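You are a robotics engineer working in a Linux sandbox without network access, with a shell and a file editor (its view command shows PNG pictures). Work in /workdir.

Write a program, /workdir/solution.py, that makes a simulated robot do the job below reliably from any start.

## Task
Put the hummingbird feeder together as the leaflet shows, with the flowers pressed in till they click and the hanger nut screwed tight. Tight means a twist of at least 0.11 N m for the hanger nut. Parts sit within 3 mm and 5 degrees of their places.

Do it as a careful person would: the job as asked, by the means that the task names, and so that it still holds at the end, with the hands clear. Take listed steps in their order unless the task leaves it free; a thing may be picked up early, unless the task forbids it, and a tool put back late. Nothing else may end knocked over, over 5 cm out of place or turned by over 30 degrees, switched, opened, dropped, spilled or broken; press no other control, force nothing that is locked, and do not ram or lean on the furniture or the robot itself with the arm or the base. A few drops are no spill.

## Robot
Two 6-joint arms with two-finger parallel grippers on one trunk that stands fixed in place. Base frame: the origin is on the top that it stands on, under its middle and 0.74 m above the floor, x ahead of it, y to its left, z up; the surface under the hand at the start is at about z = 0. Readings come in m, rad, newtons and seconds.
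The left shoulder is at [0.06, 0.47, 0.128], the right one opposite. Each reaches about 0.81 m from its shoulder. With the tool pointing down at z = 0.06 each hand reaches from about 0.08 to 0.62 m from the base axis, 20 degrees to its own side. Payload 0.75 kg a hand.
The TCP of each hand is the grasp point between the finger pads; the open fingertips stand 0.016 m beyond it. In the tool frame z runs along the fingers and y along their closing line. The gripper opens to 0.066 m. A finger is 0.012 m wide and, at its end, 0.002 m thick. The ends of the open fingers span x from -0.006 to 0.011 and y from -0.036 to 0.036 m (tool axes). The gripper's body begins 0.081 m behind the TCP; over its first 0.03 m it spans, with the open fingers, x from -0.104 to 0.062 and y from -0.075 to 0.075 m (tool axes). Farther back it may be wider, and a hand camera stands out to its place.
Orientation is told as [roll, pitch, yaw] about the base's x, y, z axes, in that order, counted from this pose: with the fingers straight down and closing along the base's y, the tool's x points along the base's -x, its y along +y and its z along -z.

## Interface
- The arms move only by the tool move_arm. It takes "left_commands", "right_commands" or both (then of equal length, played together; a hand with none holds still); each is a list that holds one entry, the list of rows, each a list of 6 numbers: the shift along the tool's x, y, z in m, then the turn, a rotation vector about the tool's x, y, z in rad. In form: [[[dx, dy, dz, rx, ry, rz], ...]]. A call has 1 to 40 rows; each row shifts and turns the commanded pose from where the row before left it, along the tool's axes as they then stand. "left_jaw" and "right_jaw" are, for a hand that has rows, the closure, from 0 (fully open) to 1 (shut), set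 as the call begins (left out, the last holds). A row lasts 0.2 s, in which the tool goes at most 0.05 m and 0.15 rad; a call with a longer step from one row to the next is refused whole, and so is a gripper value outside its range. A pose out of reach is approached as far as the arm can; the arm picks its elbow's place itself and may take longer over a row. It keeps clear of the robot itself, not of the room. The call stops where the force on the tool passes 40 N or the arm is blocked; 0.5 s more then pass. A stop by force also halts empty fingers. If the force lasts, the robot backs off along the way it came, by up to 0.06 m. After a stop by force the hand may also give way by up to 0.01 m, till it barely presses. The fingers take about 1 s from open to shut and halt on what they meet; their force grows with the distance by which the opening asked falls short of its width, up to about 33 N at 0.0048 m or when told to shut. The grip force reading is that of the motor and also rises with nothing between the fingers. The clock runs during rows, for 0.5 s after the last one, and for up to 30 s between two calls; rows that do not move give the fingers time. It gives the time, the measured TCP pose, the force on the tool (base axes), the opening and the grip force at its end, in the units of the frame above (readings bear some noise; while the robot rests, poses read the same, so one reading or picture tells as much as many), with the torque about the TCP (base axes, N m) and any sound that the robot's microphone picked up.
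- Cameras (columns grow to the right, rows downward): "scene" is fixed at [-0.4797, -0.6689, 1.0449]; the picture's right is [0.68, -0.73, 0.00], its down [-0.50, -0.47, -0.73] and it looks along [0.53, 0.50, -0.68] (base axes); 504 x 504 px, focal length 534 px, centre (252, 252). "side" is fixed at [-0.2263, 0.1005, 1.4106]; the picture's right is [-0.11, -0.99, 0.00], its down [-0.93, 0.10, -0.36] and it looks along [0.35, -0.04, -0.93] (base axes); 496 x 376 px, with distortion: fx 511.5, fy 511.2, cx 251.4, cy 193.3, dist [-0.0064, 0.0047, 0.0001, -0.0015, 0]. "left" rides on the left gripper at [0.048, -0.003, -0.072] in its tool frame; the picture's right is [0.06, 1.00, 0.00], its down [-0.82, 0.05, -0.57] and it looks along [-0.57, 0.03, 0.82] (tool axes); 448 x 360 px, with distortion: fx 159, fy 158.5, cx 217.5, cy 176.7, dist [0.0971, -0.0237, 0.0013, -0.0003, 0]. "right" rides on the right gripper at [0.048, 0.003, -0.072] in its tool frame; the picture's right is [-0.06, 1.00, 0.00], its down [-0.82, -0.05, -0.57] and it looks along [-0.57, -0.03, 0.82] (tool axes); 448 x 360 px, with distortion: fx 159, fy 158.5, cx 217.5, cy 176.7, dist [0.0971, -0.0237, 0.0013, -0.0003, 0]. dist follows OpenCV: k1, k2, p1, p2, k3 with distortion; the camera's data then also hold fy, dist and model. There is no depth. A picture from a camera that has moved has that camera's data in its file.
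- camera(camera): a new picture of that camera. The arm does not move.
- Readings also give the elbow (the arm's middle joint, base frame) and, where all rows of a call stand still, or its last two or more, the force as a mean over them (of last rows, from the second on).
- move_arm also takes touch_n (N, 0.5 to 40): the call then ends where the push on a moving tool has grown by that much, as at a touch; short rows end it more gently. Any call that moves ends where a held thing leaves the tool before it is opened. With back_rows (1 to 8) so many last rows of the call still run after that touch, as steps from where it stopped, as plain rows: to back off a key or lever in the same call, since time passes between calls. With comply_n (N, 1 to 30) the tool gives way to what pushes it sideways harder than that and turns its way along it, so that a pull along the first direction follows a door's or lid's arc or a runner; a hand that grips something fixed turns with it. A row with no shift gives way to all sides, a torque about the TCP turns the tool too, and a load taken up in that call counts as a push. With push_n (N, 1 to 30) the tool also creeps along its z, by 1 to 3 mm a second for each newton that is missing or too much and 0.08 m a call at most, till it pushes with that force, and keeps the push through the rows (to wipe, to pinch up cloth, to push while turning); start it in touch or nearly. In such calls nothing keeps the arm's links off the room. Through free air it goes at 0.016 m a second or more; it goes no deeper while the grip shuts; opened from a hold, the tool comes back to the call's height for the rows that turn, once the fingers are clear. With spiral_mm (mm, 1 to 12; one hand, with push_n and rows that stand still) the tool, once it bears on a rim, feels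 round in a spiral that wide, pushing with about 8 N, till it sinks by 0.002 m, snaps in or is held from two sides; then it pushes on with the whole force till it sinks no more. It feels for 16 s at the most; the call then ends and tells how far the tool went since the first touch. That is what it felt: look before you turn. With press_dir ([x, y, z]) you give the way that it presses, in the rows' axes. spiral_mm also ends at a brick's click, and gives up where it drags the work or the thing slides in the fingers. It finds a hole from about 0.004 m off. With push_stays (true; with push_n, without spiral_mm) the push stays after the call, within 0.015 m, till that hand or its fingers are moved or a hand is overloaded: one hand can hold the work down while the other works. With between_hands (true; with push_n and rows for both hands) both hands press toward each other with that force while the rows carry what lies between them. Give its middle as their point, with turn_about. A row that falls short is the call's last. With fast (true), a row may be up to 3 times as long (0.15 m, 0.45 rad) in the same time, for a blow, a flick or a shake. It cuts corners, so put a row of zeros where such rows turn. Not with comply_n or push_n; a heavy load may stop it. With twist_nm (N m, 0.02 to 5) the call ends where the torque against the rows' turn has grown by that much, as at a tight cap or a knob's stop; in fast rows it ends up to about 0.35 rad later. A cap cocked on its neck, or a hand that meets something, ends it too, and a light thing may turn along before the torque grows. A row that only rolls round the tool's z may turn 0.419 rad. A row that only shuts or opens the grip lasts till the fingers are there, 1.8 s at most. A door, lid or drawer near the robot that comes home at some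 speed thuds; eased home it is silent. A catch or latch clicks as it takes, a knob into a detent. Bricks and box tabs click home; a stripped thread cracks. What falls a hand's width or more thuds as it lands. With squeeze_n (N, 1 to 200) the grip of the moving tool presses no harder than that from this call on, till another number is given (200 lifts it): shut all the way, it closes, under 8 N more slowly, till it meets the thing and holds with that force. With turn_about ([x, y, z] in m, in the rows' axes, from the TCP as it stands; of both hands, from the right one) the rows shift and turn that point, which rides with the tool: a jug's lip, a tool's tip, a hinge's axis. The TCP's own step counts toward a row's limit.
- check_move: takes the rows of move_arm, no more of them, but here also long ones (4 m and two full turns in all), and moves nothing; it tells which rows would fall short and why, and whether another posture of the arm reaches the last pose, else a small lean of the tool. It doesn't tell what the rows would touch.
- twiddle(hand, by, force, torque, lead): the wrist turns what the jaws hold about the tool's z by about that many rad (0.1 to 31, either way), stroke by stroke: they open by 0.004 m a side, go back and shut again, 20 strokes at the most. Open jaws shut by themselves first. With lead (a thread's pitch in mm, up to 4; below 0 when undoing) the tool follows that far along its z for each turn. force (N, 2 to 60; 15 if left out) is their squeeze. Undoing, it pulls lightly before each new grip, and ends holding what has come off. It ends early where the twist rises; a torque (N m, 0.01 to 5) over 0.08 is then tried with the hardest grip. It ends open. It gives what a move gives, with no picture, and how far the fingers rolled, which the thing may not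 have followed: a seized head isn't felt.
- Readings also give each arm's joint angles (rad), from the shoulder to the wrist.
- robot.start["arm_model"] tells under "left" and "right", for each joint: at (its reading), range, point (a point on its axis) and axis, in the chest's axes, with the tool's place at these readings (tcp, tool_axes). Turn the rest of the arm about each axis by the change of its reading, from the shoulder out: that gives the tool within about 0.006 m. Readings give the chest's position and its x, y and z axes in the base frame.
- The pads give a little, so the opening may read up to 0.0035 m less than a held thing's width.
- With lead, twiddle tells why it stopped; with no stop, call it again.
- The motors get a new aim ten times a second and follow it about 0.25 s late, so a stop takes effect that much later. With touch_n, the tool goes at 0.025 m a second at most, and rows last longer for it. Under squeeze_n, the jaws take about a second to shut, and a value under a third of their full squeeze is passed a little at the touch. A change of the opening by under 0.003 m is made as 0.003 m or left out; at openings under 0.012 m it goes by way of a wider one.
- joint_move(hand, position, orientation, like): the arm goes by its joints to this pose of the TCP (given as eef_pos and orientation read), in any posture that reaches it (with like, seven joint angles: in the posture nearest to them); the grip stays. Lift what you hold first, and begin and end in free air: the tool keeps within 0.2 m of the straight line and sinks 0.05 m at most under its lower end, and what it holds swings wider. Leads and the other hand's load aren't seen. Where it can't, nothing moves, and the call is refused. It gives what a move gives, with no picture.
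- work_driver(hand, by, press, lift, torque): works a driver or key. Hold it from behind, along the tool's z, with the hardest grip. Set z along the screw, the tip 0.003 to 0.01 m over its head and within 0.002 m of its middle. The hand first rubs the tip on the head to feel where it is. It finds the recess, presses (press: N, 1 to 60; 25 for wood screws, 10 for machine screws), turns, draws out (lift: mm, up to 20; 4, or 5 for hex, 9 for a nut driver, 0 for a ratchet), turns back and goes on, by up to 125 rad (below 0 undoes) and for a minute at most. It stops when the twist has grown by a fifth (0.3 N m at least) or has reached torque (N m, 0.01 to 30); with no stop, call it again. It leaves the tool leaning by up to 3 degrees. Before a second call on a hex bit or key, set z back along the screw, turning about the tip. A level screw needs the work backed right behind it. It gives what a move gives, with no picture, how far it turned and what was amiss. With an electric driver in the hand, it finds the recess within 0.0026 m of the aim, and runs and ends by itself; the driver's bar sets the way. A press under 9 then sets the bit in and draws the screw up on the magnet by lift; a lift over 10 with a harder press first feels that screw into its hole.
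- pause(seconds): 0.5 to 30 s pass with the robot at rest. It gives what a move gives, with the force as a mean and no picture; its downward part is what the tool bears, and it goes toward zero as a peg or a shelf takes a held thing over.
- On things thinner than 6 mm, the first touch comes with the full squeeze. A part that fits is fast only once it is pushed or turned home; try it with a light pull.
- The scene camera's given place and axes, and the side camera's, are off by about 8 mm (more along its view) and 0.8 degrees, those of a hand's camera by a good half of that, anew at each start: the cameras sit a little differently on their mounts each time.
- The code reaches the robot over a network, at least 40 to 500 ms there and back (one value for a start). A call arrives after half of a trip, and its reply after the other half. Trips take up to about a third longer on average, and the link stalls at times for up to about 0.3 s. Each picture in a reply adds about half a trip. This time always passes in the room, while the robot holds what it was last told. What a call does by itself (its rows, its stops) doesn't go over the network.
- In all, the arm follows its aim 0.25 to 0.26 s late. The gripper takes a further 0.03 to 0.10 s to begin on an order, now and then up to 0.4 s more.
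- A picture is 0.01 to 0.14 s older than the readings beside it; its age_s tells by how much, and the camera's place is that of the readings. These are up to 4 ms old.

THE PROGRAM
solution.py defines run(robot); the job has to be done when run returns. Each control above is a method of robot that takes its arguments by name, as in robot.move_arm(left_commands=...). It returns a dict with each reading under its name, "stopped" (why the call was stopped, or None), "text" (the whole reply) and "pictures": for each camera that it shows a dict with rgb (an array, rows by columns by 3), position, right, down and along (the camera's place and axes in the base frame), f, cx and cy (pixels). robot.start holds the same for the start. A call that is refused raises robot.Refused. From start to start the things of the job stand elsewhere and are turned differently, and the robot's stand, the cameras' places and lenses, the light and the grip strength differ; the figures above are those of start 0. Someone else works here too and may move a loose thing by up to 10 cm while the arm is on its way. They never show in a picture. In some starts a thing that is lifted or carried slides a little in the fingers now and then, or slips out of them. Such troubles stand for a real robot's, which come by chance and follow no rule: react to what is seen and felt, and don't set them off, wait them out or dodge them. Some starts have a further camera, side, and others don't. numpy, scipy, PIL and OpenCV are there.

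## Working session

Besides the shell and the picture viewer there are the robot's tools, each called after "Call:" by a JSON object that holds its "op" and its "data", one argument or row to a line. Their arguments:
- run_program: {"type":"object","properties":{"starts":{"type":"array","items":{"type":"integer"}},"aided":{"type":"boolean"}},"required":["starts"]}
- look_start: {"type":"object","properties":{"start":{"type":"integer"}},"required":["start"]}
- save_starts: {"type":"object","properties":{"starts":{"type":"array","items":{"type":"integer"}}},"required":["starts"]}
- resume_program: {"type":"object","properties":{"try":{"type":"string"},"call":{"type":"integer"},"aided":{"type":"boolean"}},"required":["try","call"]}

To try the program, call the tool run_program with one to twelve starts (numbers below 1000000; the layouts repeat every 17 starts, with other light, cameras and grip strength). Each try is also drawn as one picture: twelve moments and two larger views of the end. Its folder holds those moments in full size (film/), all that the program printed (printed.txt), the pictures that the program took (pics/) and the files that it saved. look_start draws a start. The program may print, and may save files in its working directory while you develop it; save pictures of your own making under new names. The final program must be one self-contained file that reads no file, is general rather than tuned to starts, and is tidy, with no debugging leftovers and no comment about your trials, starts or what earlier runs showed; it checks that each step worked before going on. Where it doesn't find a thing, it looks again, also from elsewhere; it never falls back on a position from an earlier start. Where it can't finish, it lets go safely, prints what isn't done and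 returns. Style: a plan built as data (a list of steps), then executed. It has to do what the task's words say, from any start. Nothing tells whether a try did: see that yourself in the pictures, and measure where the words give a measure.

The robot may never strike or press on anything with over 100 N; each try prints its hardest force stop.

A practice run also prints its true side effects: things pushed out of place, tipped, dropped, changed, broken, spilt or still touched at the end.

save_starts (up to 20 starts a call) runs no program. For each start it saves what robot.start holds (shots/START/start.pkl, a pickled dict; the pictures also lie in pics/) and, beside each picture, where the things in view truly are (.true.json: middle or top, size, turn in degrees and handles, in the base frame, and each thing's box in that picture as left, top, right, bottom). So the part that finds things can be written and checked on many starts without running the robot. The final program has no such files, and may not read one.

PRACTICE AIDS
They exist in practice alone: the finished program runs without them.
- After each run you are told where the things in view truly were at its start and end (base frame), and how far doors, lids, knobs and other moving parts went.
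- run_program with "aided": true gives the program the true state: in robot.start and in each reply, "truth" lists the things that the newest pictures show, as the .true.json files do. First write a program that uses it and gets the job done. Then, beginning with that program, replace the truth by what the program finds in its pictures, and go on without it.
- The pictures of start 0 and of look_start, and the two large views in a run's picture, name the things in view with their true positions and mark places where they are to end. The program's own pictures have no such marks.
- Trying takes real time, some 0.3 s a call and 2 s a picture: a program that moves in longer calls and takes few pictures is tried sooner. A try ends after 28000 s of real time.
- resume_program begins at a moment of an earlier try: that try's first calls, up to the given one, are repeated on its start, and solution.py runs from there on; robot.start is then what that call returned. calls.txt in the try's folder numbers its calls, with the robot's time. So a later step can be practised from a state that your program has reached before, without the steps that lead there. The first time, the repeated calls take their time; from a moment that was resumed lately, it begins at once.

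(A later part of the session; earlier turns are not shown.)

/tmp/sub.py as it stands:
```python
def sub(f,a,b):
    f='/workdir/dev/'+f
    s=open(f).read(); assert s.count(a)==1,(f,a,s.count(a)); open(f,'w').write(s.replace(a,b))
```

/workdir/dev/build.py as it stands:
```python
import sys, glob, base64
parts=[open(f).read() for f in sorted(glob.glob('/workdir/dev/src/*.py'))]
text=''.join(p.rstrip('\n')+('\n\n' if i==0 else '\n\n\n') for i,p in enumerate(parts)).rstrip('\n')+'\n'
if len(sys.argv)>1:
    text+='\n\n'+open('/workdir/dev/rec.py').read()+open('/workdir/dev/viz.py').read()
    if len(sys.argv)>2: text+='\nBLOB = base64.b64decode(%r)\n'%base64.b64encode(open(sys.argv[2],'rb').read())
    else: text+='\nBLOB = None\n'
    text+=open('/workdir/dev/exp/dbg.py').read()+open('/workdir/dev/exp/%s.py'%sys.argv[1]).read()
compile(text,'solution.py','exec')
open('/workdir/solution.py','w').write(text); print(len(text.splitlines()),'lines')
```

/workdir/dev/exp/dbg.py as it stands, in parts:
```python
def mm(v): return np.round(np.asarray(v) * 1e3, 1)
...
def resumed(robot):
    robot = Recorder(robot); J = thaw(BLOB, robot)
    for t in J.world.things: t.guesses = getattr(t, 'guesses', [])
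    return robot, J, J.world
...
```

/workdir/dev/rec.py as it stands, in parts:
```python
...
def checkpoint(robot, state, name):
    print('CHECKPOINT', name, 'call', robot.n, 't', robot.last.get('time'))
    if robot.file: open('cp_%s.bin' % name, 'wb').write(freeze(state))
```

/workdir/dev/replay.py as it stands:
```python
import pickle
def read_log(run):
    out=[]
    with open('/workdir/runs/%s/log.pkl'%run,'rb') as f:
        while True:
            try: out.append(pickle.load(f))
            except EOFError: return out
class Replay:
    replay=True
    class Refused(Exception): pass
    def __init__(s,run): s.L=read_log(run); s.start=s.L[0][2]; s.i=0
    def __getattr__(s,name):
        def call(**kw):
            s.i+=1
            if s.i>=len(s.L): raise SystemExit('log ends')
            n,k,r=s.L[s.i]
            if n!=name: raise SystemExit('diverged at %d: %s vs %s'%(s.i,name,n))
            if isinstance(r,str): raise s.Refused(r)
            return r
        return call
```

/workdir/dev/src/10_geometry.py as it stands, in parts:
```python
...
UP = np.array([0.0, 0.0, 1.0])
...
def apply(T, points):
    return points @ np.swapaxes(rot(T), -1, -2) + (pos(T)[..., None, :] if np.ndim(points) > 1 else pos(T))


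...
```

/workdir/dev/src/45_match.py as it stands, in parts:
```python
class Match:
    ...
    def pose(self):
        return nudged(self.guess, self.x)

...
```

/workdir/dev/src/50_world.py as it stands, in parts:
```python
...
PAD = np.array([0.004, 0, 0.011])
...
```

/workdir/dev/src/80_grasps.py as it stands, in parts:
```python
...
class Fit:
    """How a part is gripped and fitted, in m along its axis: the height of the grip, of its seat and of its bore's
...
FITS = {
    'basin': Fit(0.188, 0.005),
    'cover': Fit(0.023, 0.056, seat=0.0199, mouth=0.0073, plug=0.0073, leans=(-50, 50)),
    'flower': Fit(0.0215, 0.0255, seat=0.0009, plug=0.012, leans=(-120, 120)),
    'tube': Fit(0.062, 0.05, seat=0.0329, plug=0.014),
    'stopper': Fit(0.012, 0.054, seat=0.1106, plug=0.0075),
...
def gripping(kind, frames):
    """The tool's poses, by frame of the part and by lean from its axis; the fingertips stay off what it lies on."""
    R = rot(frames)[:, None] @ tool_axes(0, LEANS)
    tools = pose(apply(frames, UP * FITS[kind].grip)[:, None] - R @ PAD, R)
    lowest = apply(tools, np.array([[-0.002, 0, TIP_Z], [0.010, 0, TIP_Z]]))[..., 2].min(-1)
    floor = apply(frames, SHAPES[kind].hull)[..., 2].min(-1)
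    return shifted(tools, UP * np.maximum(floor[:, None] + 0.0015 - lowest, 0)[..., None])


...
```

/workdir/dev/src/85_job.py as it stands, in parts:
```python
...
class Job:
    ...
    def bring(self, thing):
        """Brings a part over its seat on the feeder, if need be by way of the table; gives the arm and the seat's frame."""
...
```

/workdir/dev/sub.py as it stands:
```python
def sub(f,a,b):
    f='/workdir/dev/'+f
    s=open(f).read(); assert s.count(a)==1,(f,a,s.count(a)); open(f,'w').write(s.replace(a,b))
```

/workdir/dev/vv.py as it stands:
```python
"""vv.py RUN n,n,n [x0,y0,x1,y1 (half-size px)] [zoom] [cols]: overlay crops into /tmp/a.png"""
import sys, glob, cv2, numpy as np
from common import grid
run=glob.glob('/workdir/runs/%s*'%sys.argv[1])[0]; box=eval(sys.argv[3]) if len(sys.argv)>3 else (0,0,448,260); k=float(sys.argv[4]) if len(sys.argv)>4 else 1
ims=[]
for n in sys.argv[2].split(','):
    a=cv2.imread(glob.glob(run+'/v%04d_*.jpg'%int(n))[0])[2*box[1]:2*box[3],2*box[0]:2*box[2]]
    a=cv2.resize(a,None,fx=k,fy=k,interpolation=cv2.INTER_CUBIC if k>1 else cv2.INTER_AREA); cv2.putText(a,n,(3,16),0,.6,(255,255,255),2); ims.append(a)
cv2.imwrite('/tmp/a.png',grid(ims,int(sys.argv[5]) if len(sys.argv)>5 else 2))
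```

View /workdir/runs/019_start0/film.png

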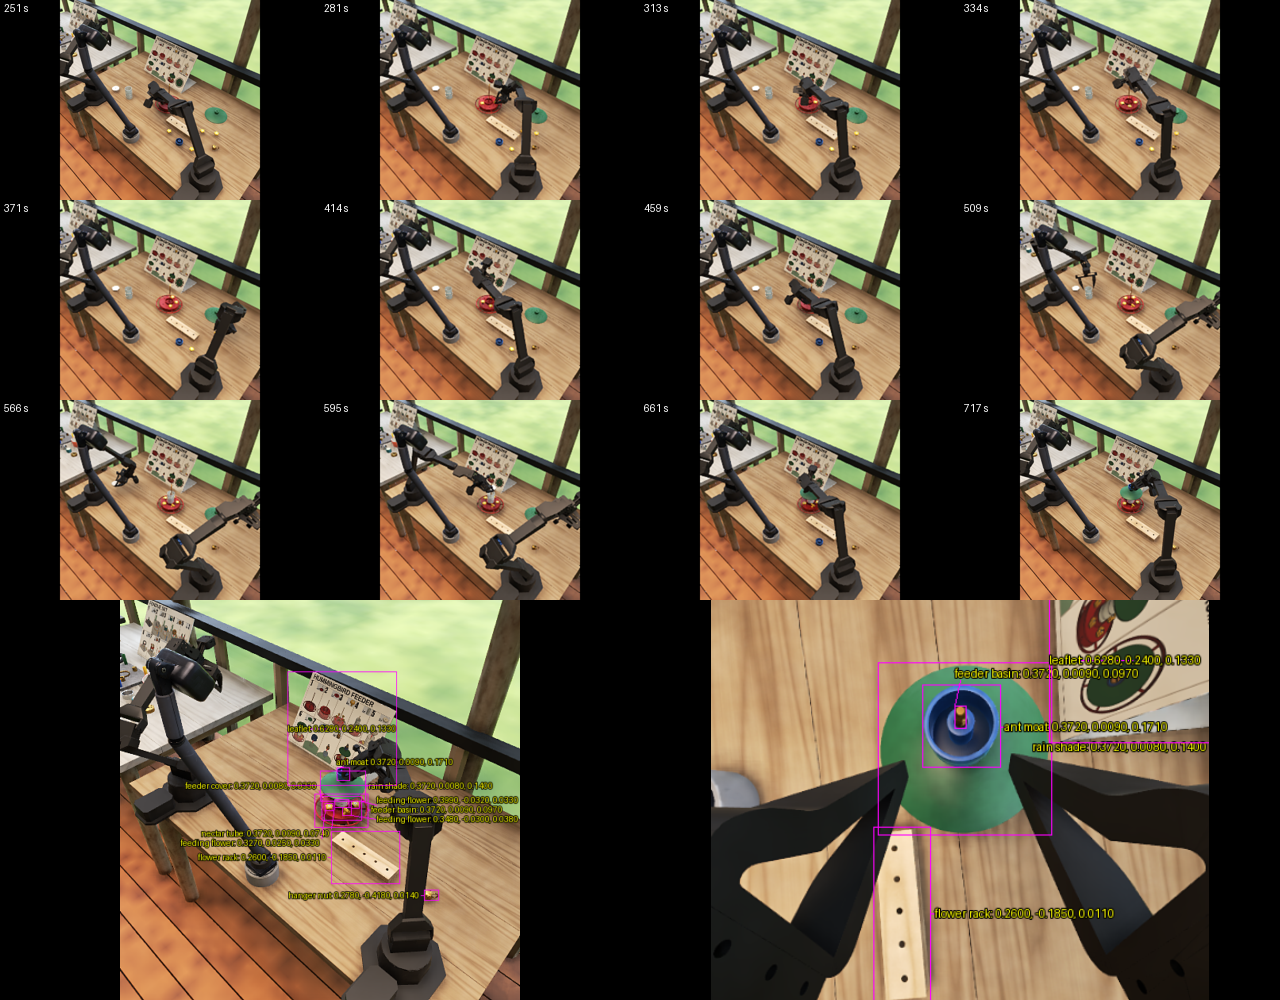

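```bash
cd /workdir/dev; python3 - <<'E'
from replay import *
for run,rng in (('018_start0',range(100,156)),('019_start0',range(0,60))):
    L=read_log(run)
    for i in rng:
        r=L[i][2]
        if r.get('truth'):
            print(run[:3],i,[(o['centre'],o['tilt']) for o in r['truth'] if 'feeding' in o['name'] and abs(o['centre'][1])<0.07 and o['centre'][0]<0.45], [(o['centre'],o['turn']) if 'turn' in o else o['centre'] for o in r['truth'] if 'basin' in o['name']])
E
python3 vv.py 019 10,14,18,37
```

```text
018 100 [([0.414, 0.027, 0.033], 0), ([0.325, 0.035, 0.043], 2), ([0.336, -0.021, 0.033], 0), ([0.392, -0.026, 0.033], 0)] [[0.367, 0.015, 0.097]]
018 101 [([0.414, 0.026, 0.033], 0), ([0.323, 0.033, 0.041], 2), ([0.336, -0.022, 0.033], 0), ([0.392, -0.026, 0.033], 0)] [[0.367, 0.015, 0.097]]
018 102 [([0.415, 0.026, 0.033], 0), ([0.325, 0.034, 0.043], 1), ([0.337, -0.021, 0.033], 0), ([0.393, -0.026, 0.033], 0)] [[0.368, 0.015, 0.097]]
018 103 [([0.415, 0.026, 0.033], 0), ([0.327, 0.032, 0.044], 2), ([0.337, -0.021, 0.033], 0), ([0.393, -0.026, 0.033], 0)] [[0.368, 0.015, 0.097]]
018 104 [([0.415, 0.026, 0.033], 0), ([0.324, 0.033, 0.044], 1), ([0.337, -0.021, 0.033], 0), ([0.393, -0.026, 0.033], 0)] [[0.368, 0.015, 0.097]]
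018 105 [([0.415, 0.026, 0.033], 0), ([0.324, 0.035, 0.039], 1), ([0.336, -0.021, 0.033], 0), ([0.393, -0.026, 0.033], 0)] [[0.368, 0.015, 0.097]]
018 106 [([0.414, 0.026, 0.033], 0), ([0.324, 0.035, 0.034], 1), ([0.336, -0.02, 0.033], 0), ([0.392, -0.025, 0.033], 0)] [[0.368, 0.015, 0.097]]
018 107 [([0.415, 0.026, 0.033], 0), ([0.324, 0.035, 0.034], 1), ([0.336, -0.02, 0.033], 0), ([0.392, -0.025, 0.033], 0)] [[0.368, 0.015, 0.097]]
018 108 [([0.414, 0.027, 0.033], 0), ([0.323, 0.035, 0.033], 0), ([0.336, -0.02, 0.033], 0), ([0.392, -0.025, 0.033], 0)] [[0.368, 0.015, 0.097]]
018 109 [([0.414, 0.027, 0.033], 0), ([0.323, 0.035, 0.033], 0), ([0.335, -0.02, 0.033], 0), ([0.391, -0.025, 0.033], 0)] [[0.368, 0.015, 0.097]]
018 110 [([0.414, 0.027, 0.033], 0), ([0.323, 0.035, 0.033], 0), ([0.335, -0.02, 0.033], 0), ([0.392, -0.025, 0.033], 0)] [[0.368, 0.015, 0.097]]
018 111 [([0.414, 0.027, 0.033], 0), ([0.323, 0.035, 0.033], 0), ([0.335, -0.02, 0.033], 0), ([0.392, -0.025, 0.033], 0)] [[0.368, 0.015, 0.097]]
018 112 [([0.414, 0.027, 0.033], 0), ([0.323, 0.035, 0.033], 0), ([0.335, -0.02, 0.033], 0), ([0.392, -0.025, 0.033], 0)] [[0.368, 0.015, 0.097]]
018 113 [([0.414, 0.027, 0.033], 0), ([0.323, 0.035, 0.033], 0), ([0.335, -0.02, 0.033], 0), ([0.392, -0.025, 0.033], 0)] [[0.368, 0.015, 0.097]]
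018 114 [([0.414, 0.027, 0.033], 0), ([0.323, 0.035, 0.033], 0), ([0.335, -0.02, 0.033], 0), ([0.392, -0.025, 0.033], 0)] [[0.368, 0.015, 0.097]]
018 115 [([0.414, 0.027, 0.033], 0), ([0.323, 0.035, 0.033], 0), ([0.335, -0.02, 0.033], 0), ([0.392, -0.025, 0.033], 0)] [[0.368, 0.015, 0.097]]
018 116 [([0.414, 0.027, 0.033], 0), ([0.323, 0.035, 0.033], 0), ([0.392, -0.025, 0.033], 0)] [[0.368, 0.015, 0.097]]
018 117 [([0.414, 0.027, 0.033], 0), ([0.323, 0.035, 0.033], 0), ([0.392, -0.025, 0.033], 0)] [[0.368, 0.015, 0.097]]
018 118 [([0.414, 0.027, 0.033], 0), ([0.323, 0.035, 0.033], 0), ([0.392, -0.025, 0.033], 0)] [[0.368, 0.015, 0.097]]
018 119 [([0.414, 0.027, 0.033], 0), ([0.323, 0.035, 0.033], 0), ([0.392, -0.025, 0.033], 0)] [[0.368, 0.015, 0.097]]
018 120 [([0.414, 0.027, 0.033], 0), ([0.323, 0.035, 0.033], 0), ([0.392, -0.025, 0.033], 0)] [[0.368, 0.015, 0.097]]
018 121 [([0.414, 0.027, 0.033], 0), ([0.323, 0.035, 0.033], 0), ([0.392, -0.025, 0.033], 0)] [[0.368, 0.015, 0.097]]
018 122 [([0.414, 0.026, 0.033], 0), ([0.323, 0.034, 0.033], 0), ([0.392, -0.026, 0.033], 0)] [[0.368, 0.015, 0.098]]
018 123 [([0.412, 0.028, 0.052], 0), ([0.321, 0.035, 0.052], 0), ([0.39, -0.024, 0.052], 0)] [[0.366, 0.016, 0.117]]
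018 124 [([0.371, 0.058, 0.05], 1), ([0.336, -0.026, 0.051], 1), ([0.414, 0.021, 0.051], 1)] [[0.368, 0.012, 0.115]]
018 125 [([0.371, 0.057, 0.049], 1), ([0.335, -0.027, 0.051], 1), ([0.413, 0.02, 0.05], 1)] [[0.368, 0.011, 0.115]]
018 126 [([0.371, 0.057, 0.049], 1), ([0.335, -0.027, 0.051], 1), ([0.413, 0.02, 0.05], 1)] [[0.368, 0.011, 0.115]]
018 127 [([0.371, 0.053, 0.039], 1), ([0.336, -0.031, 0.04], 1), ([0.414, 0.016, 0.04], 1)] [[0.369, 0.007, 0.104]]
018 128 [([0.373, 0.056, 0.041], 1), ([0.337, -0.028, 0.04], 1), ([0.415, 0.019, 0.041], 1)] [[0.369, 0.009, 0.105]]
018 129 [([0.369, 0.055, 0.04], 0), ([0.334, -0.029, 0.04], 0), ([0.412, 0.018, 0.04], 0)] [[0.366, 0.008, 0.105]]
018 130 [([0.373, 0.056, 0.04], 1), ([0.336, -0.028, 0.04], 1), ([0.415, 0.018, 0.041], 1)] [[0.368, 0.009, 0.105]]
018 131 [([0.375, 0.055, 0.033], 0), ([0.336, -0.027, 0.033], 0), ([0.416, 0.017, 0.033], 0)] [[0.37, 0.009, 0.098]]
018 132 [([0.374, 0.055, 0.033], 0), ([0.336, -0.028, 0.033], 0), ([0.416, 0.017, 0.033], 0)] [[0.37, 0.008, 0.097]]
018 133 [([0.374, 0.055, 0.033], 0), ([0.336, -0.028, 0.033], 0), ([0.416, 0.017, 0.033], 0)] [[0.37, 0.008, 0.097]]
018 134 [([0.374, 0.055, 0.033], 0), ([0.336, -0.028, 0.033], 0), ([0.416, 0.017, 0.033], 0)] [[0.37, 0.008, 0.097]]
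018 135 [([0.374, 0.055, 0.033], 0), ([0.336, -0.028, 0.033], 0), ([0.416, 0.017, 0.033], 0)] [[0.37, 0.008, 0.097]]
018 136 [([0.374, 0.055, 0.033], 0), ([0.336, -0.028, 0.033], 0), ([0.416, 0.017, 0.033], 0)] [[0.37, 0.008, 0.097]]
018 137 [([0.374, 0.055, 0.033], 0), ([0.336, -0.028, 0.033], 0), ([0.416, 0.017, 0.033], 0)] [[0.37, 0.008, 0.097]]
018 138 [([0.374, 0.055, 0.033], 0), ([0.336, -0.028, 0.033], 0), ([0.416, 0.017, 0.033], 0)] [[0.37, 0.008, 0.097]]
018 139 [([0.374, 0.055, 0.033], 0), ([0.336, -0.028, 0.033], 0), ([0.416, 0.017, 0.033], 0)] [[0.37, 0.008, 0.097]]
018 140 [([0.374, 0.055, 0.033], 0), ([0.336, -0.028, 0.033], 0), ([0.416, 0.017, 0.033], 0)] [[0.37, 0.008, 0.097]]
018 141 [([0.374, 0.055, 0.033], 0), ([0.336, -0.028, 0.033], 0), ([0.416, 0.017, 0.033], 0)] [[0.37, 0.008, 0.097]]
018 142 [([0.374, 0.055, 0.033], 0), ([0.336, -0.028, 0.033], 0), ([0.416, 0.017, 0.033], 0)] [[0.37, 0.008, 0.097]]
018 143 [([0.374, 0.055, 0.033], 0), ([0.336, -0.028, 0.033], 0), ([0.416, 0.017, 0.033], 0)] [[0.37, 0.008, 0.097]]
018 144 [([0.374, 0.055, 0.033], 0), ([0.336, -0.028, 0.033], 0), ([0.416, 0.017, 0.033], 0)] [[0.37, 0.008, 0.097]]
018 145 [([0.374, 0.055, 0.033], 0), ([0.336, -0.028, 0.033], 0), ([0.416, 0.017, 0.033], 0)] [[0.37, 0.008, 0.097]]
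018 146 [([0.374, 0.055, 0.033], 0), ([0.336, -0.028, 0.033], 0), ([0.416, 0.017, 0.033], 0)] [[0.37, 0.008, 0.097]]
018 147 [([0.374, 0.055, 0.033], 0), ([0.336, -0.028, 0.033], 0), ([0.416, 0.017, 0.033], 0)] [[0.37, 0.008, 0.097]]
018 148 [([0.374, 0.055, 0.033], 0), ([0.31, -0.028, 0.101], 5), ([0.336, -0.028, 0.033], 0), ([0.416, 0.017, 0.033], 0)] [[0.37, 0.008, 0.097]]
018 149 [([0.374, 0.055, 0.033], 0), ([0.334, 0.052, 0.065], 1), ([0.336, -0.028, 0.033], 0), ([0.416, 0.017, 0.033], 0)] [[0.37, 0.008, 0.097]]
018 150 [([0.374, 0.055, 0.033], 0), ([0.334, 0.052, 0.065], 1), ([0.336, -0.028, 0.033], 0), ([0.416, 0.017, 0.033], 0)] [[0.37, 0.008, 0.097]]
018 151 [([0.374, 0.055, 0.033], 0), ([0.334, 0.052, 0.065], 1), ([0.336, -0.028, 0.033], 0), ([0.392, -0.034, 0.033], 0), ([0.416, 0.017, 0.033], 0)] [[0.37, 0.008, 0.097]]
018 152 [([0.374, 0.055, 0.033], 0), ([0.33, 0.041, 0.094], 1), ([0.336, -0.028, 0.033], 0), ([0.392, -0.034, 0.033], 0), ([0.416, 0.017, 0.033], 0)] [[0.37, 0.008, 0.097]]
018 153 [([0.374, 0.055, 0.033], 0), ([0.325, 0.027, 0.056], 1), ([0.336, -0.028, 0.033], 0), ([0.392, -0.034, 0.033], 0), ([0.416, 0.017, 0.033], 0)] [[0.37, 0.008, 0.097]]
018 154 [([0.374, 0.055, 0.033], 0), ([0.325, 0.027, 0.056], 1), ([0.336, -0.028, 0.033], 0), ([0.392, -0.034, 0.033], 0), ([0.416, 0.017, 0.033], 0)] [[0.37, 0.008, 0.097]]
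018 155 [([0.374, 0.055, 0.033], 0), ([0.325, 0.027, 0.056], 1), ([0.336, -0.028, 0.033], 0), ([0.392, -0.034, 0.033], 0), ([0.416, 0.017, 0.033], 0)] [[0.37, 0.008, 0.097]]
019 0 [([0.372, 0.057, 0.033], 0), ([0.348, -0.03, 0.038], 49), ([0.417, 0.023, 0.033], 0)] [[0.372, 0.009, 0.097]]
019 1 [([0.372, 0.057, 0.033], 0), ([0.348, -0.03, 0.038], 49), ([0.417, 0.023, 0.033], 0)] [[0.372, 0.009, 0.097]]
019 2 [([0.372, 0.057, 0.033], 0), ([0.348, -0.03, 0.038], 49), ([0.417, 0.023, 0.033], 0)] [[0.372, 0.009, 0.097]]
019 3 [([0.372, 0.057, 0.033], 0), ([0.348, -0.03, 0.038], 49), ([0.417, 0.023, 0.033], 0)] [[0.372, 0.009, 0.097]]
019 4 [([0.372, 0.057, 0.033], 0), ([0.348, -0.03, 0.038], 49), ([0.417, 0.023, 0.033], 0)] [[0.372, 0.009, 0.097]]
019 5 [([0.372, 0.057, 0.033], 0), ([0.348, -0.03, 0.038], 49), ([0.417, 0.023, 0.033], 0)] [[0.372, 0.009, 0.097]]
019 6 [([0.372, 0.057, 0.033], 0), ([0.348, -0.03, 0.038], 49), ([0.417, 0.023, 0.033], 0)] [[0.372, 0.009, 0.097]]
019 7 [([0.372, 0.057, 0.033], 0), ([0.348, -0.03, 0.038], 49), ([0.417, 0.023, 0.033], 0)] [[0.372, 0.009, 0.097]]
019 8 [([0.372, 0.057, 0.033], 0), ([0.348, -0.03, 0.038], 49), ([0.417, 0.023, 0.033], 0)] [[0.372, 0.009, 0.097]]
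019 9 [([0.372, 0.057, 0.033], 0), ([0.348, -0.03, 0.038], 49), ([0.417, 0.023, 0.033], 0)] [[0.372, 0.009, 0.097]]
019 10 [([0.372, 0.057, 0.033], 0), ([0.348, -0.03, 0.038], 49), ([0.417, 0.023, 0.033], 0)] [[0.372, 0.009, 0.097]]
019 11 [([0.372, 0.057, 0.033], 0), ([0.309, -0.034, 0.098], 5), ([0.348, -0.03, 0.038], 49), ([0.417, 0.023, 0.033], 0)] [[0.372, 0.009, 0.097]]
019 12 [([0.372, 0.057, 0.033], 0), ([0.333, 0.052, 0.065], 1), ([0.348, -0.03, 0.038], 49), ([0.417, 0.023, 0.033], 0)] [[0.372, 0.009, 0.097]]
019 13 [([0.372, 0.057, 0.033], 0), ([0.333, 0.052, 0.065], 1), ([0.348, -0.03, 0.038], 49), ([0.417, 0.023, 0.033], 0)] [[0.372, 0.009, 0.097]]
019 14 [([0.372, 0.057, 0.033], 0), ([0.333, 0.052, 0.065], 1), ([0.348, -0.03, 0.038], 49), ([0.398, -0.03, 0.033], 0), ([0.417, 0.023, 0.033], 0)] [[0.372, 0.009, 0.097]]
019 15 [([0.372, 0.057, 0.033], 0), ([0.33, 0.038, 0.096], 1), ([0.348, -0.03, 0.038], 49), ([0.398, -0.03, 0.033], 0), ([0.417, 0.023, 0.033], 0)] [[0.372, 0.009, 0.097]]
019 16 [([0.372, 0.057, 0.033], 0), ([0.326, 0.027, 0.056], 1), ([0.348, -0.03, 0.038], 49), ([0.398, -0.03, 0.033], 0), ([0.417, 0.023, 0.033], 0)] [[0.372, 0.009, 0.097]]
019 17 [([0.372, 0.057, 0.033], 0), ([0.326, 0.027, 0.056], 1), ([0.348, -0.03, 0.038], 49), ([0.398, -0.03, 0.033], 0), ([0.417, 0.023, 0.033], 0)] [[0.372, 0.009, 0.097]]
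019 18 [([0.372, 0.057, 0.033], 0), ([0.326, 0.027, 0.056], 1), ([0.348, -0.03, 0.038], 49), ([0.398, -0.03, 0.033], 0), ([0.417, 0.023, 0.033], 0)] [[0.372, 0.009, 0.097]]
019 19 [([0.372, 0.057, 0.033], 0), ([0.325, 0.027, 0.047], 1), ([0.348, -0.03, 0.038], 49), ([0.398, -0.03, 0.033], 0), ([0.417, 0.023, 0.033], 0)] [[0.372, 0.009, 0.097]]
019 20 [([0.372, 0.057, 0.033], 0), ([0.326, 0.027, 0.047], 1), ([0.348, -0.03, 0.038], 49), ([0.398, -0.03, 0.033], 0), ([0.417, 0.023, 0.033], 0)] [[0.372, 0.009, 0.097]]
019 21 [([0.372, 0.057, 0.033], 0), ([0.325, 0.027, 0.046], 1), ([0.348, -0.03, 0.038], 49), ([0.398, -0.03, 0.033], 0), ([0.417, 0.023, 0.033], 0)] [[0.372, 0.009, 0.097]]
019 22 [([0.372, 0.057, 0.033], 0), ([0.325, 0.027, 0.046], 1), ([0.348, -0.03, 0.038], 49), ([0.398, -0.03, 0.033], 0), ([0.417, 0.023, 0.033], 0)] [[0.372, 0.009, 0.097]]
019 23 [([0.372, 0.057, 0.033], 0), ([0.326, 0.028, 0.044], 1), ([0.348, -0.03, 0.038], 49), ([0.398, -0.03, 0.033], 0), ([0.417, 0.023, 0.033], 0)] [[0.372, 0.009, 0.097]]
019 24 [([0.372, 0.057, 0.033], 0), ([0.326, 0.028, 0.047], 1), ([0.348, -0.03, 0.038], 49), ([0.398, -0.031, 0.033], 0), ([0.417, 0.023, 0.033], 0)] [[0.372, 0.009, 0.097]]
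019 25 [([0.372, 0.057, 0.033], 0), ([0.327, 0.027, 0.044], 1), ([0.348, -0.03, 0.038], 49), ([0.398, -0.031, 0.033], 0), ([0.417, 0.023, 0.033], 0)] [[0.372, 0.009, 0.097]]
019 26 [([0.372, 0.057, 0.033], 0), ([0.324, 0.024, 0.046], 1), ([0.348, -0.03, 0.038], 49), ([0.398, -0.031, 0.033], 0), ([0.416, 0.023, 0.033], 0)] [[0.372, 0.009, 0.097]]
019 27 [([0.372, 0.057, 0.033], 0), ([0.326, 0.029, 0.051], 0), ([0.348, -0.03, 0.038], 49), ([0.398, -0.031, 0.033], 0), ([0.416, 0.023, 0.033], 0)] [[0.372, 0.009, 0.097]]
019 28 [([0.372, 0.057, 0.033], 0), ([0.327, 0.029, 0.048], 1), ([0.348, -0.03, 0.038], 49), ([0.398, -0.031, 0.033], 0), ([0.416, 0.023, 0.033], 0)] [[0.372, 0.009, 0.097]]
019 29 [([0.372, 0.057, 0.033], 0), ([0.327, 0.027, 0.047], 1), ([0.348, -0.03, 0.038], 49), ([0.398, -0.031, 0.033], 0), ([0.416, 0.023, 0.033], 0)] [[0.372, 0.009, 0.097]]
019 30 [([0.373, 0.056, 0.033], 0), ([0.326, 0.024, 0.034], 1), ([0.348, -0.03, 0.038], 49), ([0.398, -0.031, 0.033], 0), ([0.417, 0.022, 0.033], 0)] [[0.372, 0.009, 0.097]]
019 31 [([0.374, 0.057, 0.033], 0), ([0.327, 0.027, 0.034], 0), ([0.348, -0.029, 0.038], 49), ([0.398, -0.031, 0.033], 0), ([0.418, 0.022, 0.033], 0)] [[0.372, 0.009, 0.097]]
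019 32 [([0.373, 0.056, 0.033], 0), ([0.326, 0.026, 0.033], 0), ([0.346, -0.03, 0.038], 49), ([0.396, -0.032, 0.033], 0), ([0.417, 0.021, 0.033], 0)] [[0.372, 0.009, 0.097]]
019 33 [([0.373, 0.056, 0.033], 0), ([0.326, 0.025, 0.033], 0), ([0.346, -0.03, 0.038], 49), ([0.396, -0.032, 0.033], 0), ([0.417, 0.02, 0.033], 0)] [[0.372, 0.009, 0.097]]
019 34 [([0.373, 0.056, 0.033], 0), ([0.326, 0.025, 0.033], 0), ([0.347, -0.03, 0.038], 49), ([0.397, -0.032, 0.033], 0), ([0.417, 0.02, 0.033], 0)] [[0.372, 0.009, 0.097]]
019 35 [([0.373, 0.056, 0.033], 0), ([0.326, 0.025, 0.033], 0), ([0.347, -0.03, 0.038], 49), ([0.397, -0.032, 0.033], 0), ([0.417, 0.02, 0.033], 0)] [[0.372, 0.009, 0.097]]
019 36 [([0.373, 0.056, 0.033], 0), ([0.326, 0.025, 0.033], 0), ([0.347, -0.03, 0.038], 49), ([0.397, -0.032, 0.033], 0), ([0.417, 0.02, 0.033], 0)] [[0.372, 0.009, 0.097]]
019 37 [([0.373, 0.056, 0.033], 0), ([0.326, 0.025, 0.033], 0), ([0.347, -0.03, 0.038], 49), ([0.397, -0.032, 0.033], 0), ([0.417, 0.02, 0.033], 0)] [[0.372, 0.009, 0.097]]
019 38 [([0.373, 0.056, 0.033], 0), ([0.326, 0.025, 0.033], 0), ([0.347, -0.03, 0.038], 49), ([0.397, -0.032, 0.033], 0), ([0.417, 0.02, 0.033], 0)] [[0.372, 0.009, 0.097]]
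019 39 [([0.373, 0.056, 0.033], 0), ([0.326, 0.025, 0.033], 0), ([0.347, -0.03, 0.038], 49), ([0.397, -0.032, 0.033], 0), ([0.417, 0.02, 0.033], 0)] [[0.372, 0.009, 0.097]]
019 40 [([0.373, 0.056, 0.033], 0), ([0.326, 0.025, 0.033], 0), ([0.347, -0.03, 0.038], 49), ([0.397, -0.032, 0.033], 0), ([0.417, 0.02, 0.033], 0)] [[0.372, 0.009, 0.097]]
019 41 [([0.373, 0.056, 0.033], 0), ([0.326, 0.025, 0.033], 0), ([0.347, -0.03, 0.038], 49), ([0.397, -0.032, 0.033], 0), ([0.417, 0.02, 0.033], 0)] [[0.372, 0.009, 0.097]]
019 42 [([0.373, 0.056, 0.033], 0), ([0.326, 0.025, 0.033], 0), ([0.347, -0.03, 0.038], 49), ([0.397, -0.032, 0.033], 0), ([0.417, 0.02, 0.033], 0)] [[0.372, 0.009, 0.097]]
019 43 [([0.373, 0.056, 0.033], 0), ([0.326, 0.025, 0.033], 0), ([0.347, -0.03, 0.038], 49), ([0.397, -0.032, 0.033], 0), ([0.417, 0.02, 0.033], 0)] [[0.372, 0.009, 0.097]]
019 44 [([0.373, 0.056, 0.033], 0), ([0.326, 0.025, 0.033], 0), ([0.347, -0.03, 0.038], 49), ([0.397, -0.032, 0.033], 0), ([0.417, 0.02, 0.033], 0)] [[0.372, 0.009, 0.097]]
019 45 [([0.373, 0.056, 0.033], 0), ([0.326, 0.025, 0.033], 0), ([0.347, -0.03, 0.038], 49), ([0.397, -0.032, 0.033], 0), ([0.417, 0.02, 0.033], 0)] [[0.372, 0.009, 0.097]]
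019 46 [([0.373, 0.056, 0.033], 0), ([0.326, 0.025, 0.033], 0), ([0.347, -0.03, 0.038], 49), ([0.397, -0.032, 0.033], 0), ([0.417, 0.02, 0.033], 0)] [[0.372, 0.009, 0.097]]
019 47 [([0.373, 0.056, 0.033], 0), ([0.326, 0.025, 0.033], 0), ([0.347, -0.03, 0.038], 49), ([0.397, -0.032, 0.033], 0), ([0.417, 0.02, 0.033], 0)] [[0.372, 0.009, 0.097]]
019 48 [([0.373, 0.056, 0.033], 0), ([0.326, 0.025, 0.033], 0), ([0.347, -0.03, 0.038], 49), ([0.397, -0.032, 0.033], 0), ([0.417, 0.02, 0.033], 0)] [[0.372, 0.009, 0.097]]
019 49 [([0.373, 0.056, 0.033], 0), ([0.326, 0.025, 0.033], 0), ([0.347, -0.03, 0.038], 49), ([0.397, -0.032, 0.033], 0), ([0.417, 0.02, 0.033], 0)] [[0.372, 0.009, 0.097]]
019 50 [([0.373, 0.056, 0.033], 0), ([0.326, 0.025, 0.033], 0), ([0.347, -0.03, 0.038], 49), ([0.397, -0.032, 0.033], 0), ([0.417, 0.02, 0.033], 0)] [[0.372, 0.009, 0.097]]
019 51 [([0.373, 0.056, 0.033], 0), ([0.326, 0.025, 0.033], 0), ([0.347, -0.03, 0.038], 49), ([0.397, -0.032, 0.033], 0), ([0.417, 0.02, 0.033], 0)] [[0.372, 0.009, 0.097]]
019 52 [([0.373, 0.056, 0.033], 0), ([0.326, 0.025, 0.033], 0), ([0.347, -0.03, 0.038], 49), ([0.397, -0.032, 0.033], 0), ([0.417, 0.02, 0.033], 0)] [[0.372, 0.009, 0.097]]
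019 53 [([0.373, 0.056, 0.033], 0), ([0.326, 0.025, 0.033], 0), ([0.347, -0.03, 0.038], 49), ([0.397, -0.032, 0.033], 0), ([0.417, 0.02, 0.033], 0)] [[0.372, 0.009, 0.097]]
019 54 [([0.373, 0.056, 0.033], 0), ([0.326, 0.025, 0.033], 0), ([0.347, -0.03, 0.038], 49), ([0.397, -0.032, 0.033], 0), ([0.417, 0.02, 0.033], 0)] [[0.372, 0.009, 0.097]]
019 55 [([0.373, 0.056, 0.033], 0), ([0.326, 0.025, 0.033], 0), ([0.347, -0.03, 0.038], 49), ([0.397, -0.032, 0.033], 0), ([0.417, 0.02, 0.033], 0)] [[0.372, 0.009, 0.097]]
019 56 [([0.373, 0.056, 0.033], 0), ([0.326, 0.025, 0.033], 0), ([0.347, -0.03, 0.038], 49), ([0.397, -0.032, 0.033], 0), ([0.417, 0.02, 0.033], 0)] [[0.372, 0.009, 0.097]]
019 57 [([0.373, 0.056, 0.033], 0), ([0.326, 0.025, 0.033], 0), ([0.347, -0.03, 0.038], 49), ([0.397, -0.032, 0.033], 0), ([0.417, 0.02, 0.033], 0)] [[0.372, 0.009, 0.097]]
019 58 [([0.373, 0.056, 0.033], 0), ([0.326, 0.025, 0.033], 0), ([0.347, -0.03, 0.038], 49), ([0.397, -0.032, 0.033], 0), ([0.417, 0.02, 0.033], 0)] [[0.372, 0.009, 0.097]]
019 59 [([0.373, 0.056, 0.033], 0), ([0.326, 0.025, 0.033], 0), ([0.347, -0.03, 0.038], 49), ([0.397, -0.032, 0.033], 0), ([0.417, 0.02, 0.033], 0)] [[0.372, 0.009, 0.097]]
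```

View /tmp/a.png

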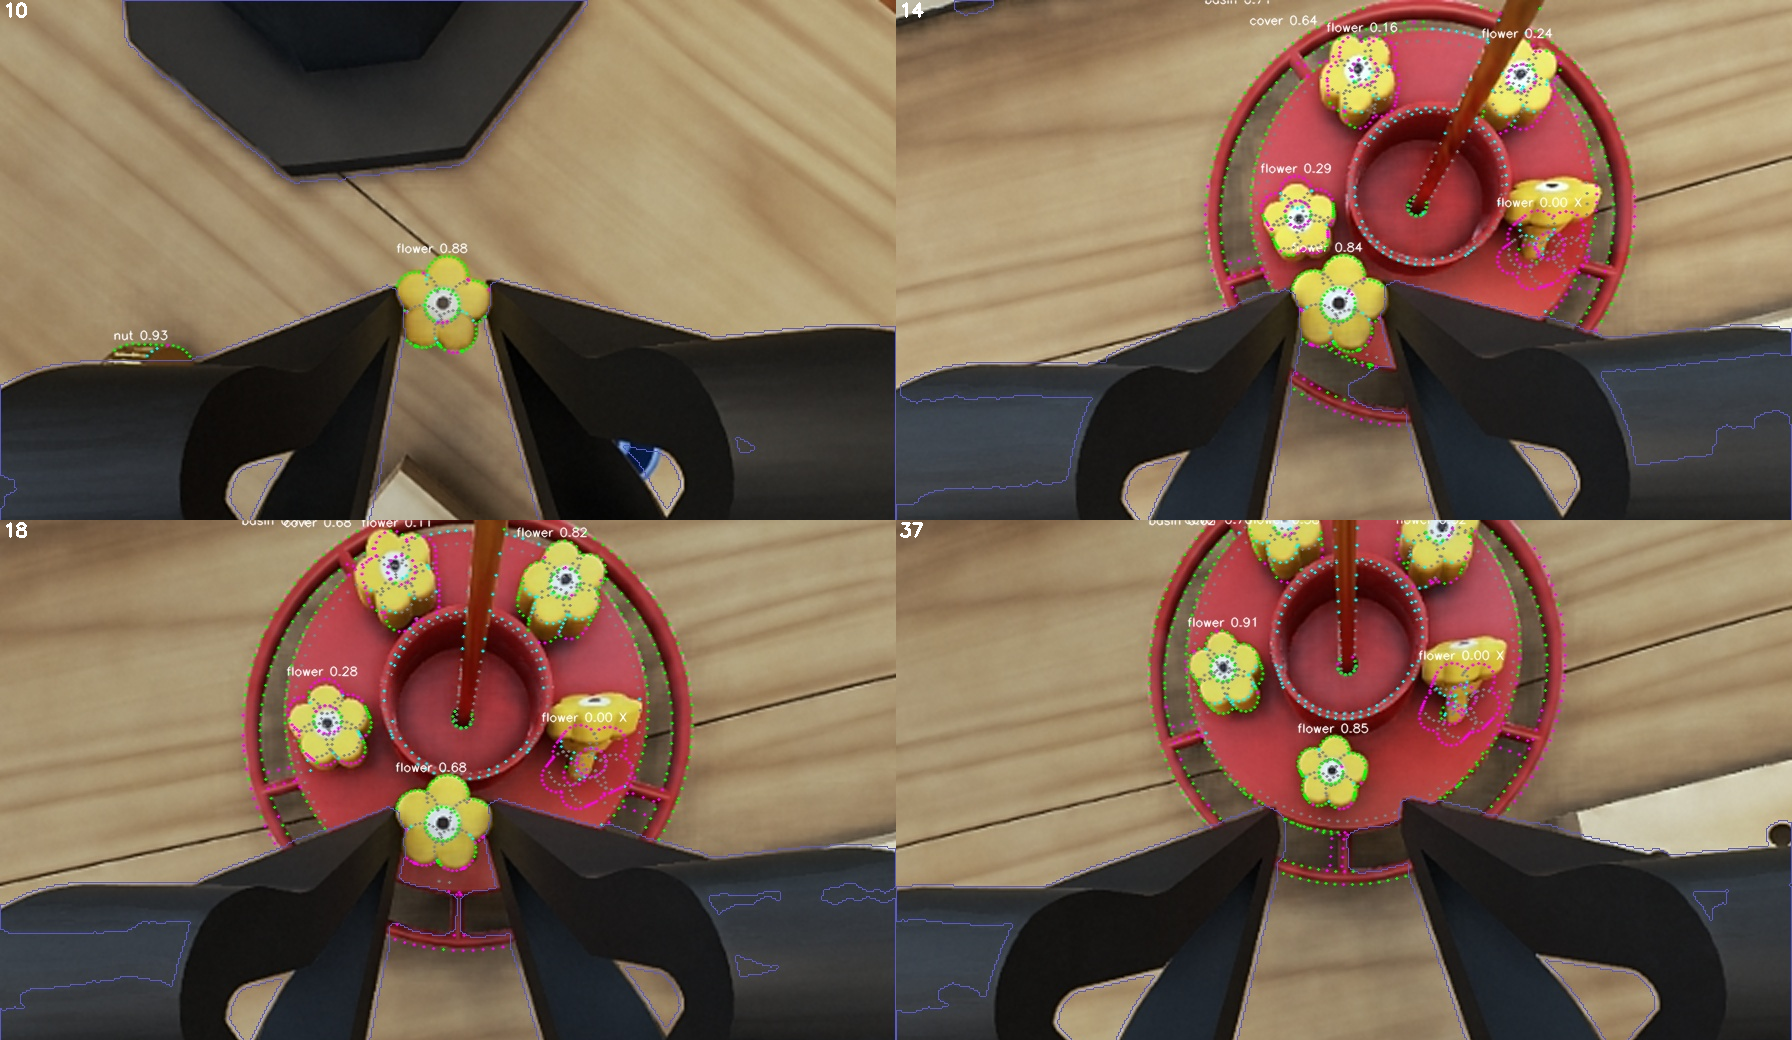

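```bash
cd /workdir/dev; python3 - <<'E'
from sub import sub
sub('src/80_grasps.py','''    tools = pose(apply(frames, UP * FITS[kind].grip)[:, None] - R @ PAD, R)
''','''    tools = pose(apply(frames, UP * FITS[kind].grip)[:, None] - R @ (PAD * [kind != 'nut', 1, 1]), R)
''')
from replay import *
print(read_log('019_start0')[-1][2]['truth'][0])
E
cat > exp/e7.py <<'E'
def trn(robot):
    print('   TRUTH', [(o['name'][:9], mm(o['centre']).tolist(), o['foot_top_z'], o['tilt'], o.get('turned', o.get('yaw'))) for o in robot.truth or [] if any(n in o['name'] for n in ('nut', 'basin', 'moat'))])
def run(robot):
    robot, J, W = resumed(robot)
    trn(robot)
    nut = W['nut']
    arm, frame = J.bring(nut); trn(robot)
    checkpoint(robot, J, 'over')
E
python3 build.py e7 ../runs/019_start0/cp_moat.bin; tail -2 ../runs/019_start0/calls.txt
```

```text
{'name': 'feeder basin', 'centre': [0.372, 0.009, 0.097], 'size': [0.185, 0.186, 0.195], 'yaw': 58.0, 'tilt': 0, 'foot_top_z': [0.0, 0.195]}
2066 lines
480 716.8 s move_arm
481 716.9 s camera
```

Call:
{"op": "resume_program", "data": {
  "try": "019_start0",
  "call": 481,
  "aided": true
}}

```text
start 0: the program crashed; ended at 735 s after 11 calls; force stops 0; side effects: none; picture: runs/020_start0/film.png
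truly, at the start (base frame, m): feeder basin middle [0.361, 0.019, 0.097], turned -89.0 degrees; feeder cover middle [0.384, 0.259, 0.014], turned -126.0 degrees; nectar tube middle [0.229, 0.282, 0.043], turned -33.0 degrees; tube stopper middle [0.214, 0.419, 0.009], turned 100.0 degrees; rain shade middle [0.513, -0.276, 0.021], turned 132.0 degrees; ant moat middle [0.167, -0.239, 0.011], turned 109.0 degrees; feeding flower middle [0.18, -0.147, 0.013], turned 135.0 degrees; feeding flower middle [0.17, -0.326, 0.013], turned -78.0 degrees; feeding flower middle [0.365, -0.368, 0.013], turned -115.0 degrees; feeding flower middle [0.504, -0.061, 0.013], turned -59.0 degrees; feeding flower middle [0.322, -0.294, 0.013], turned -163.0 degrees; hanger nut middle [0.278, -0.418, 0.014], turned -64.0 degrees; flower rack middle [0.26, -0.185, 0.011], turned -90.0 degrees; leaflet middle [0.628, 0.24, 0.133], turned -93.0 degrees
truly, at the end (base frame, m): feeder basin middle [0.372, 0.009, 0.097], turned 58.0 degrees; feeder cover middle [0.372, 0.008, 0.033], turned -3.0 degrees; nectar tube middle [0.372, 0.007, 0.074], turned -8.0 degrees; tube stopper middle [0.372, 0.008, 0.118], turned -61.0 degrees; rain shade middle [0.372, 0.008, 0.14], turned 81.0 degrees; ant moat middle [0.372, 0.008, 0.171], turned -70.0 degrees; feeding flower middle [0.374, 0.056, 0.033], turned -152.0 degrees; feeding flower middle [0.327, 0.025, 0.033], turned 50.0 degrees; feeding flower middle [0.347, -0.03, 0.038], turned 147.0 degrees; feeding flower middle [0.398, -0.033, 0.033], turned -8.0 degrees; feeding flower middle [0.418, 0.02, 0.033], turned 158.0 degrees; hanger nut middle [0.278, -0.418, 0.014], turned -64.0 degrees; flower rack middle [0.26, -0.185, 0.011],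 turned -90.0 degrees; leaflet middle [0.628, 0.24, 0.133], turned -93.0 degrees
   TRUTH [('feeder ba', [372.0, 9.0, 97.0], [0.0, 0.195], 0, 58.0), ('ant moat', [372.0, 9.0, 171.0], [0.16, 0.182], 0, -78.0), ('hanger nu', [278.0, -418.0, 14.0], [0.0, 0.028], 90, -64.0)]
#4 look right w26.9 sh0.96 mo0.83 MISS ['flower'] 
APPROACH basin@table p[371.5  12.6  -0.1] tilt 0.0 az 127 spin 20.1 sup None right pitch -42 final Shift(by=array([-0.035 ,  0.0606,  0.    ]), spin=0) q [ 1.16  0.32  1.25 -0.47  1.08  0.68]
#11 look right w17.5 sh0.89 mo0.75 MISS ['flower'] 
Traceback (most recent call last):
  File "solution.py", line 2065, in run
    arm, frame = J.bring(nut); trn(robot)
                 ~~~~~~~^^^^^
  File "solution.py", line 1862, in bring
    self.move_feeder(shift)
    ~~~~~~~~~~~~~~~~^^^^^^^
  File "solution.py", line 1846, in move_feeder
    arm, _ = self.grip(basin, shift)
             ~~~~~~~~~^^^^^^^^^^^^^^
  File "solution.py", line 1772, in grip
    raise Setback(f"the {thing.kind} wasn't gripped")
<run_path>.Setback: the basin wasn't gripped
```

```bash
cd /workdir/dev; python3 vv.py 020 4,11; python3 - <<'E'
from replay import *
for i,(n,k,r) in enumerate(read_log('020_start0')):
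    if n=='move_arm': print(i,k.get('right_jaw'),len(k['right_commands'][0]),r['right_grip_width'],r['right_grip_force'],r['right_eef_pos'],r['right_force'])
E
```

```text
1 0.5909090909090909 9 0.0269 0.1 [0.3574, -0.0207, 0.2325] [0.0, -1.1, -2.8]
2 0.5909090909090909 17 0.0269 0.0 [0.349, -0.0021, 0.2347] [2.7, 7.4, 1.2]
3 None 1 0.0269 0.1 [0.349, -0.0021, 0.2348] [2.5, 7.1, 1.6]
5 None 5 0.0269 0.0 [0.3632, 0.0052, 0.2058] [2.4, 6.5, 0.9]
6 None 5 0.0269 0.1 [0.3691, 0.0119, 0.1955] [-2.7, -6.3, -1.1]
7 1.0 4 0.0134 33.4 [0.3701, 0.0118, 0.1964] [-3.3, -4.0, 1.3]
8 0.7424242424242424 2 0.0175 0.1 [0.3698, 0.0121, 0.1963] [-3.2, -4.8, -0.7]
9 None 6 0.0175 0.0 [0.3479, -0.0123, 0.2292] [2.2, 5.1, -0.6]
10 None 1 0.0175 0.1 [0.3477, -0.0124, 0.2292] [2.4, 4.2, -0.9]
```

View /tmp/a.png

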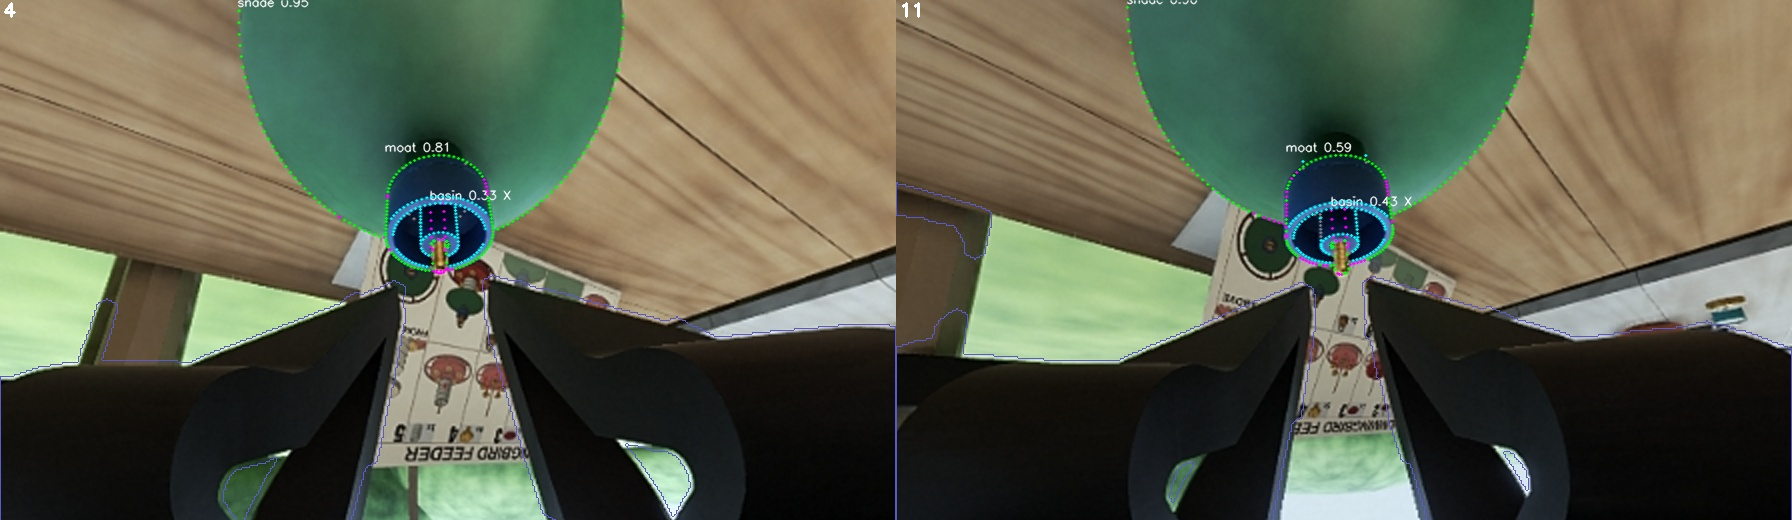

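```bash
cd /workdir/dev; python3 - <<'E'
from sub import sub
sub('src/80_grasps.py','''Fit(0.188, 0.005)''','''Fit(0.1915, 0.005)''')
E
python3 build.py e7 ../runs/019_start0/cp_moat.bin
```

```text
2066 lines
```

Call:
{"op": "resume_program", "data": {
  "try": "019_start0",
  "call": 481,
  "aided": true
}}

```text
start 0: the program crashed; ended at 733 s after 14 calls; force stops 0; side effects: none; picture: runs/021_start0/film.png
truly, at the start (base frame, m): feeder basin middle [0.361, 0.019, 0.097], turned -89.0 degrees; feeder cover middle [0.384, 0.259, 0.014], turned -126.0 degrees; nectar tube middle [0.229, 0.282, 0.043], turned -33.0 degrees; tube stopper middle [0.214, 0.419, 0.009], turned 100.0 degrees; rain shade middle [0.513, -0.276, 0.021], turned 132.0 degrees; ant moat middle [0.167, -0.239, 0.011], turned 109.0 degrees; feeding flower middle [0.18, -0.147, 0.013], turned 135.0 degrees; feeding flower middle [0.17, -0.326, 0.013], turned -78.0 degrees; feeding flower middle [0.365, -0.368, 0.013], turned -115.0 degrees; feeding flower middle [0.504, -0.061, 0.013], turned -59.0 degrees; feeding flower middle [0.322, -0.294, 0.013], turned -163.0 degrees; hanger nut middle [0.278, -0.418, 0.014], turned -64.0 degrees; flower rack middle [0.26, -0.185, 0.011], turned -90.0 degrees; leaflet middle [0.628, 0.24, 0.133], turned -93.0 degrees
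truly, at the end (base frame, m): feeder basin middle [0.372, 0.009, 0.097], turned 58.0 degrees; feeder cover middle [0.372, 0.008, 0.033], turned -3.0 degrees; nectar tube middle [0.372, 0.007, 0.074], turned -8.0 degrees; rain shade middle [0.372, 0.008, 0.14], turned 81.0 degrees; ant moat middle [0.372, 0.008, 0.171], turned -66.0 degrees; feeding flower middle [0.327, 0.025, 0.033], turned 50.0 degrees; feeding flower middle [0.347, -0.03, 0.038], turned 147.0 degrees; feeding flower middle [0.398, -0.033, 0.033], turned -8.0 degrees; hanger nut middle [0.278, -0.418, 0.014], turned -64.0 degrees; flower rack middle [0.26, -0.185, 0.011], turned -90.0 degrees; leaflet middle [0.628, 0.24, 0.133], turned -93.0 degrees
   TRUTH [('feeder ba', [372.0, 9.0, 97.0], [0.0, 0.195], 0, 58.0), ('ant moat', [372.0, 9.0, 171.0], [0.16, 0.182], 0, -78.0), ('hanger nu', [278.0, -418.0, 14.0], [0.0, 0.028], 90, -64.0)]
#3 look right w26.9 sh0.98 mo0.87 MISS ['flower'] 
APPROACH basin@table p[371.6  12.6  -0.1] tilt 0.0 az 135 spin 20.1 sup None right pitch 42 final Shift(by=array([-0.035 ,  0.0606,  0.    ]), spin=0) q [0.8  0.31 1.33 0.51 1.08 2.13]
#14 look right w16.8 sh0.98 mo0.97 MISS ['flower'] 
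Traceback (most recent call last):
  File "solution.py", line 2065, in run
    arm, frame = J.bring(nut); trn(robot)
                 ~~~~~~~^^^^^
  File "solution.py", line 1862, in bring
    self.move_feeder(shift)
    ~~~~~~~~~~~~~~~~^^^^^^^
  File "solution.py", line 1846, in move_feeder
    arm, _ = self.grip(basin, shift)
             ~~~~~~~~~^^^^^^^^^^^^^^
  File "solution.py", line 1772, in grip
    raise Setback(f"the {thing.kind} wasn't gripped")
<run_path>.Setback: the basin wasn't gripped
```

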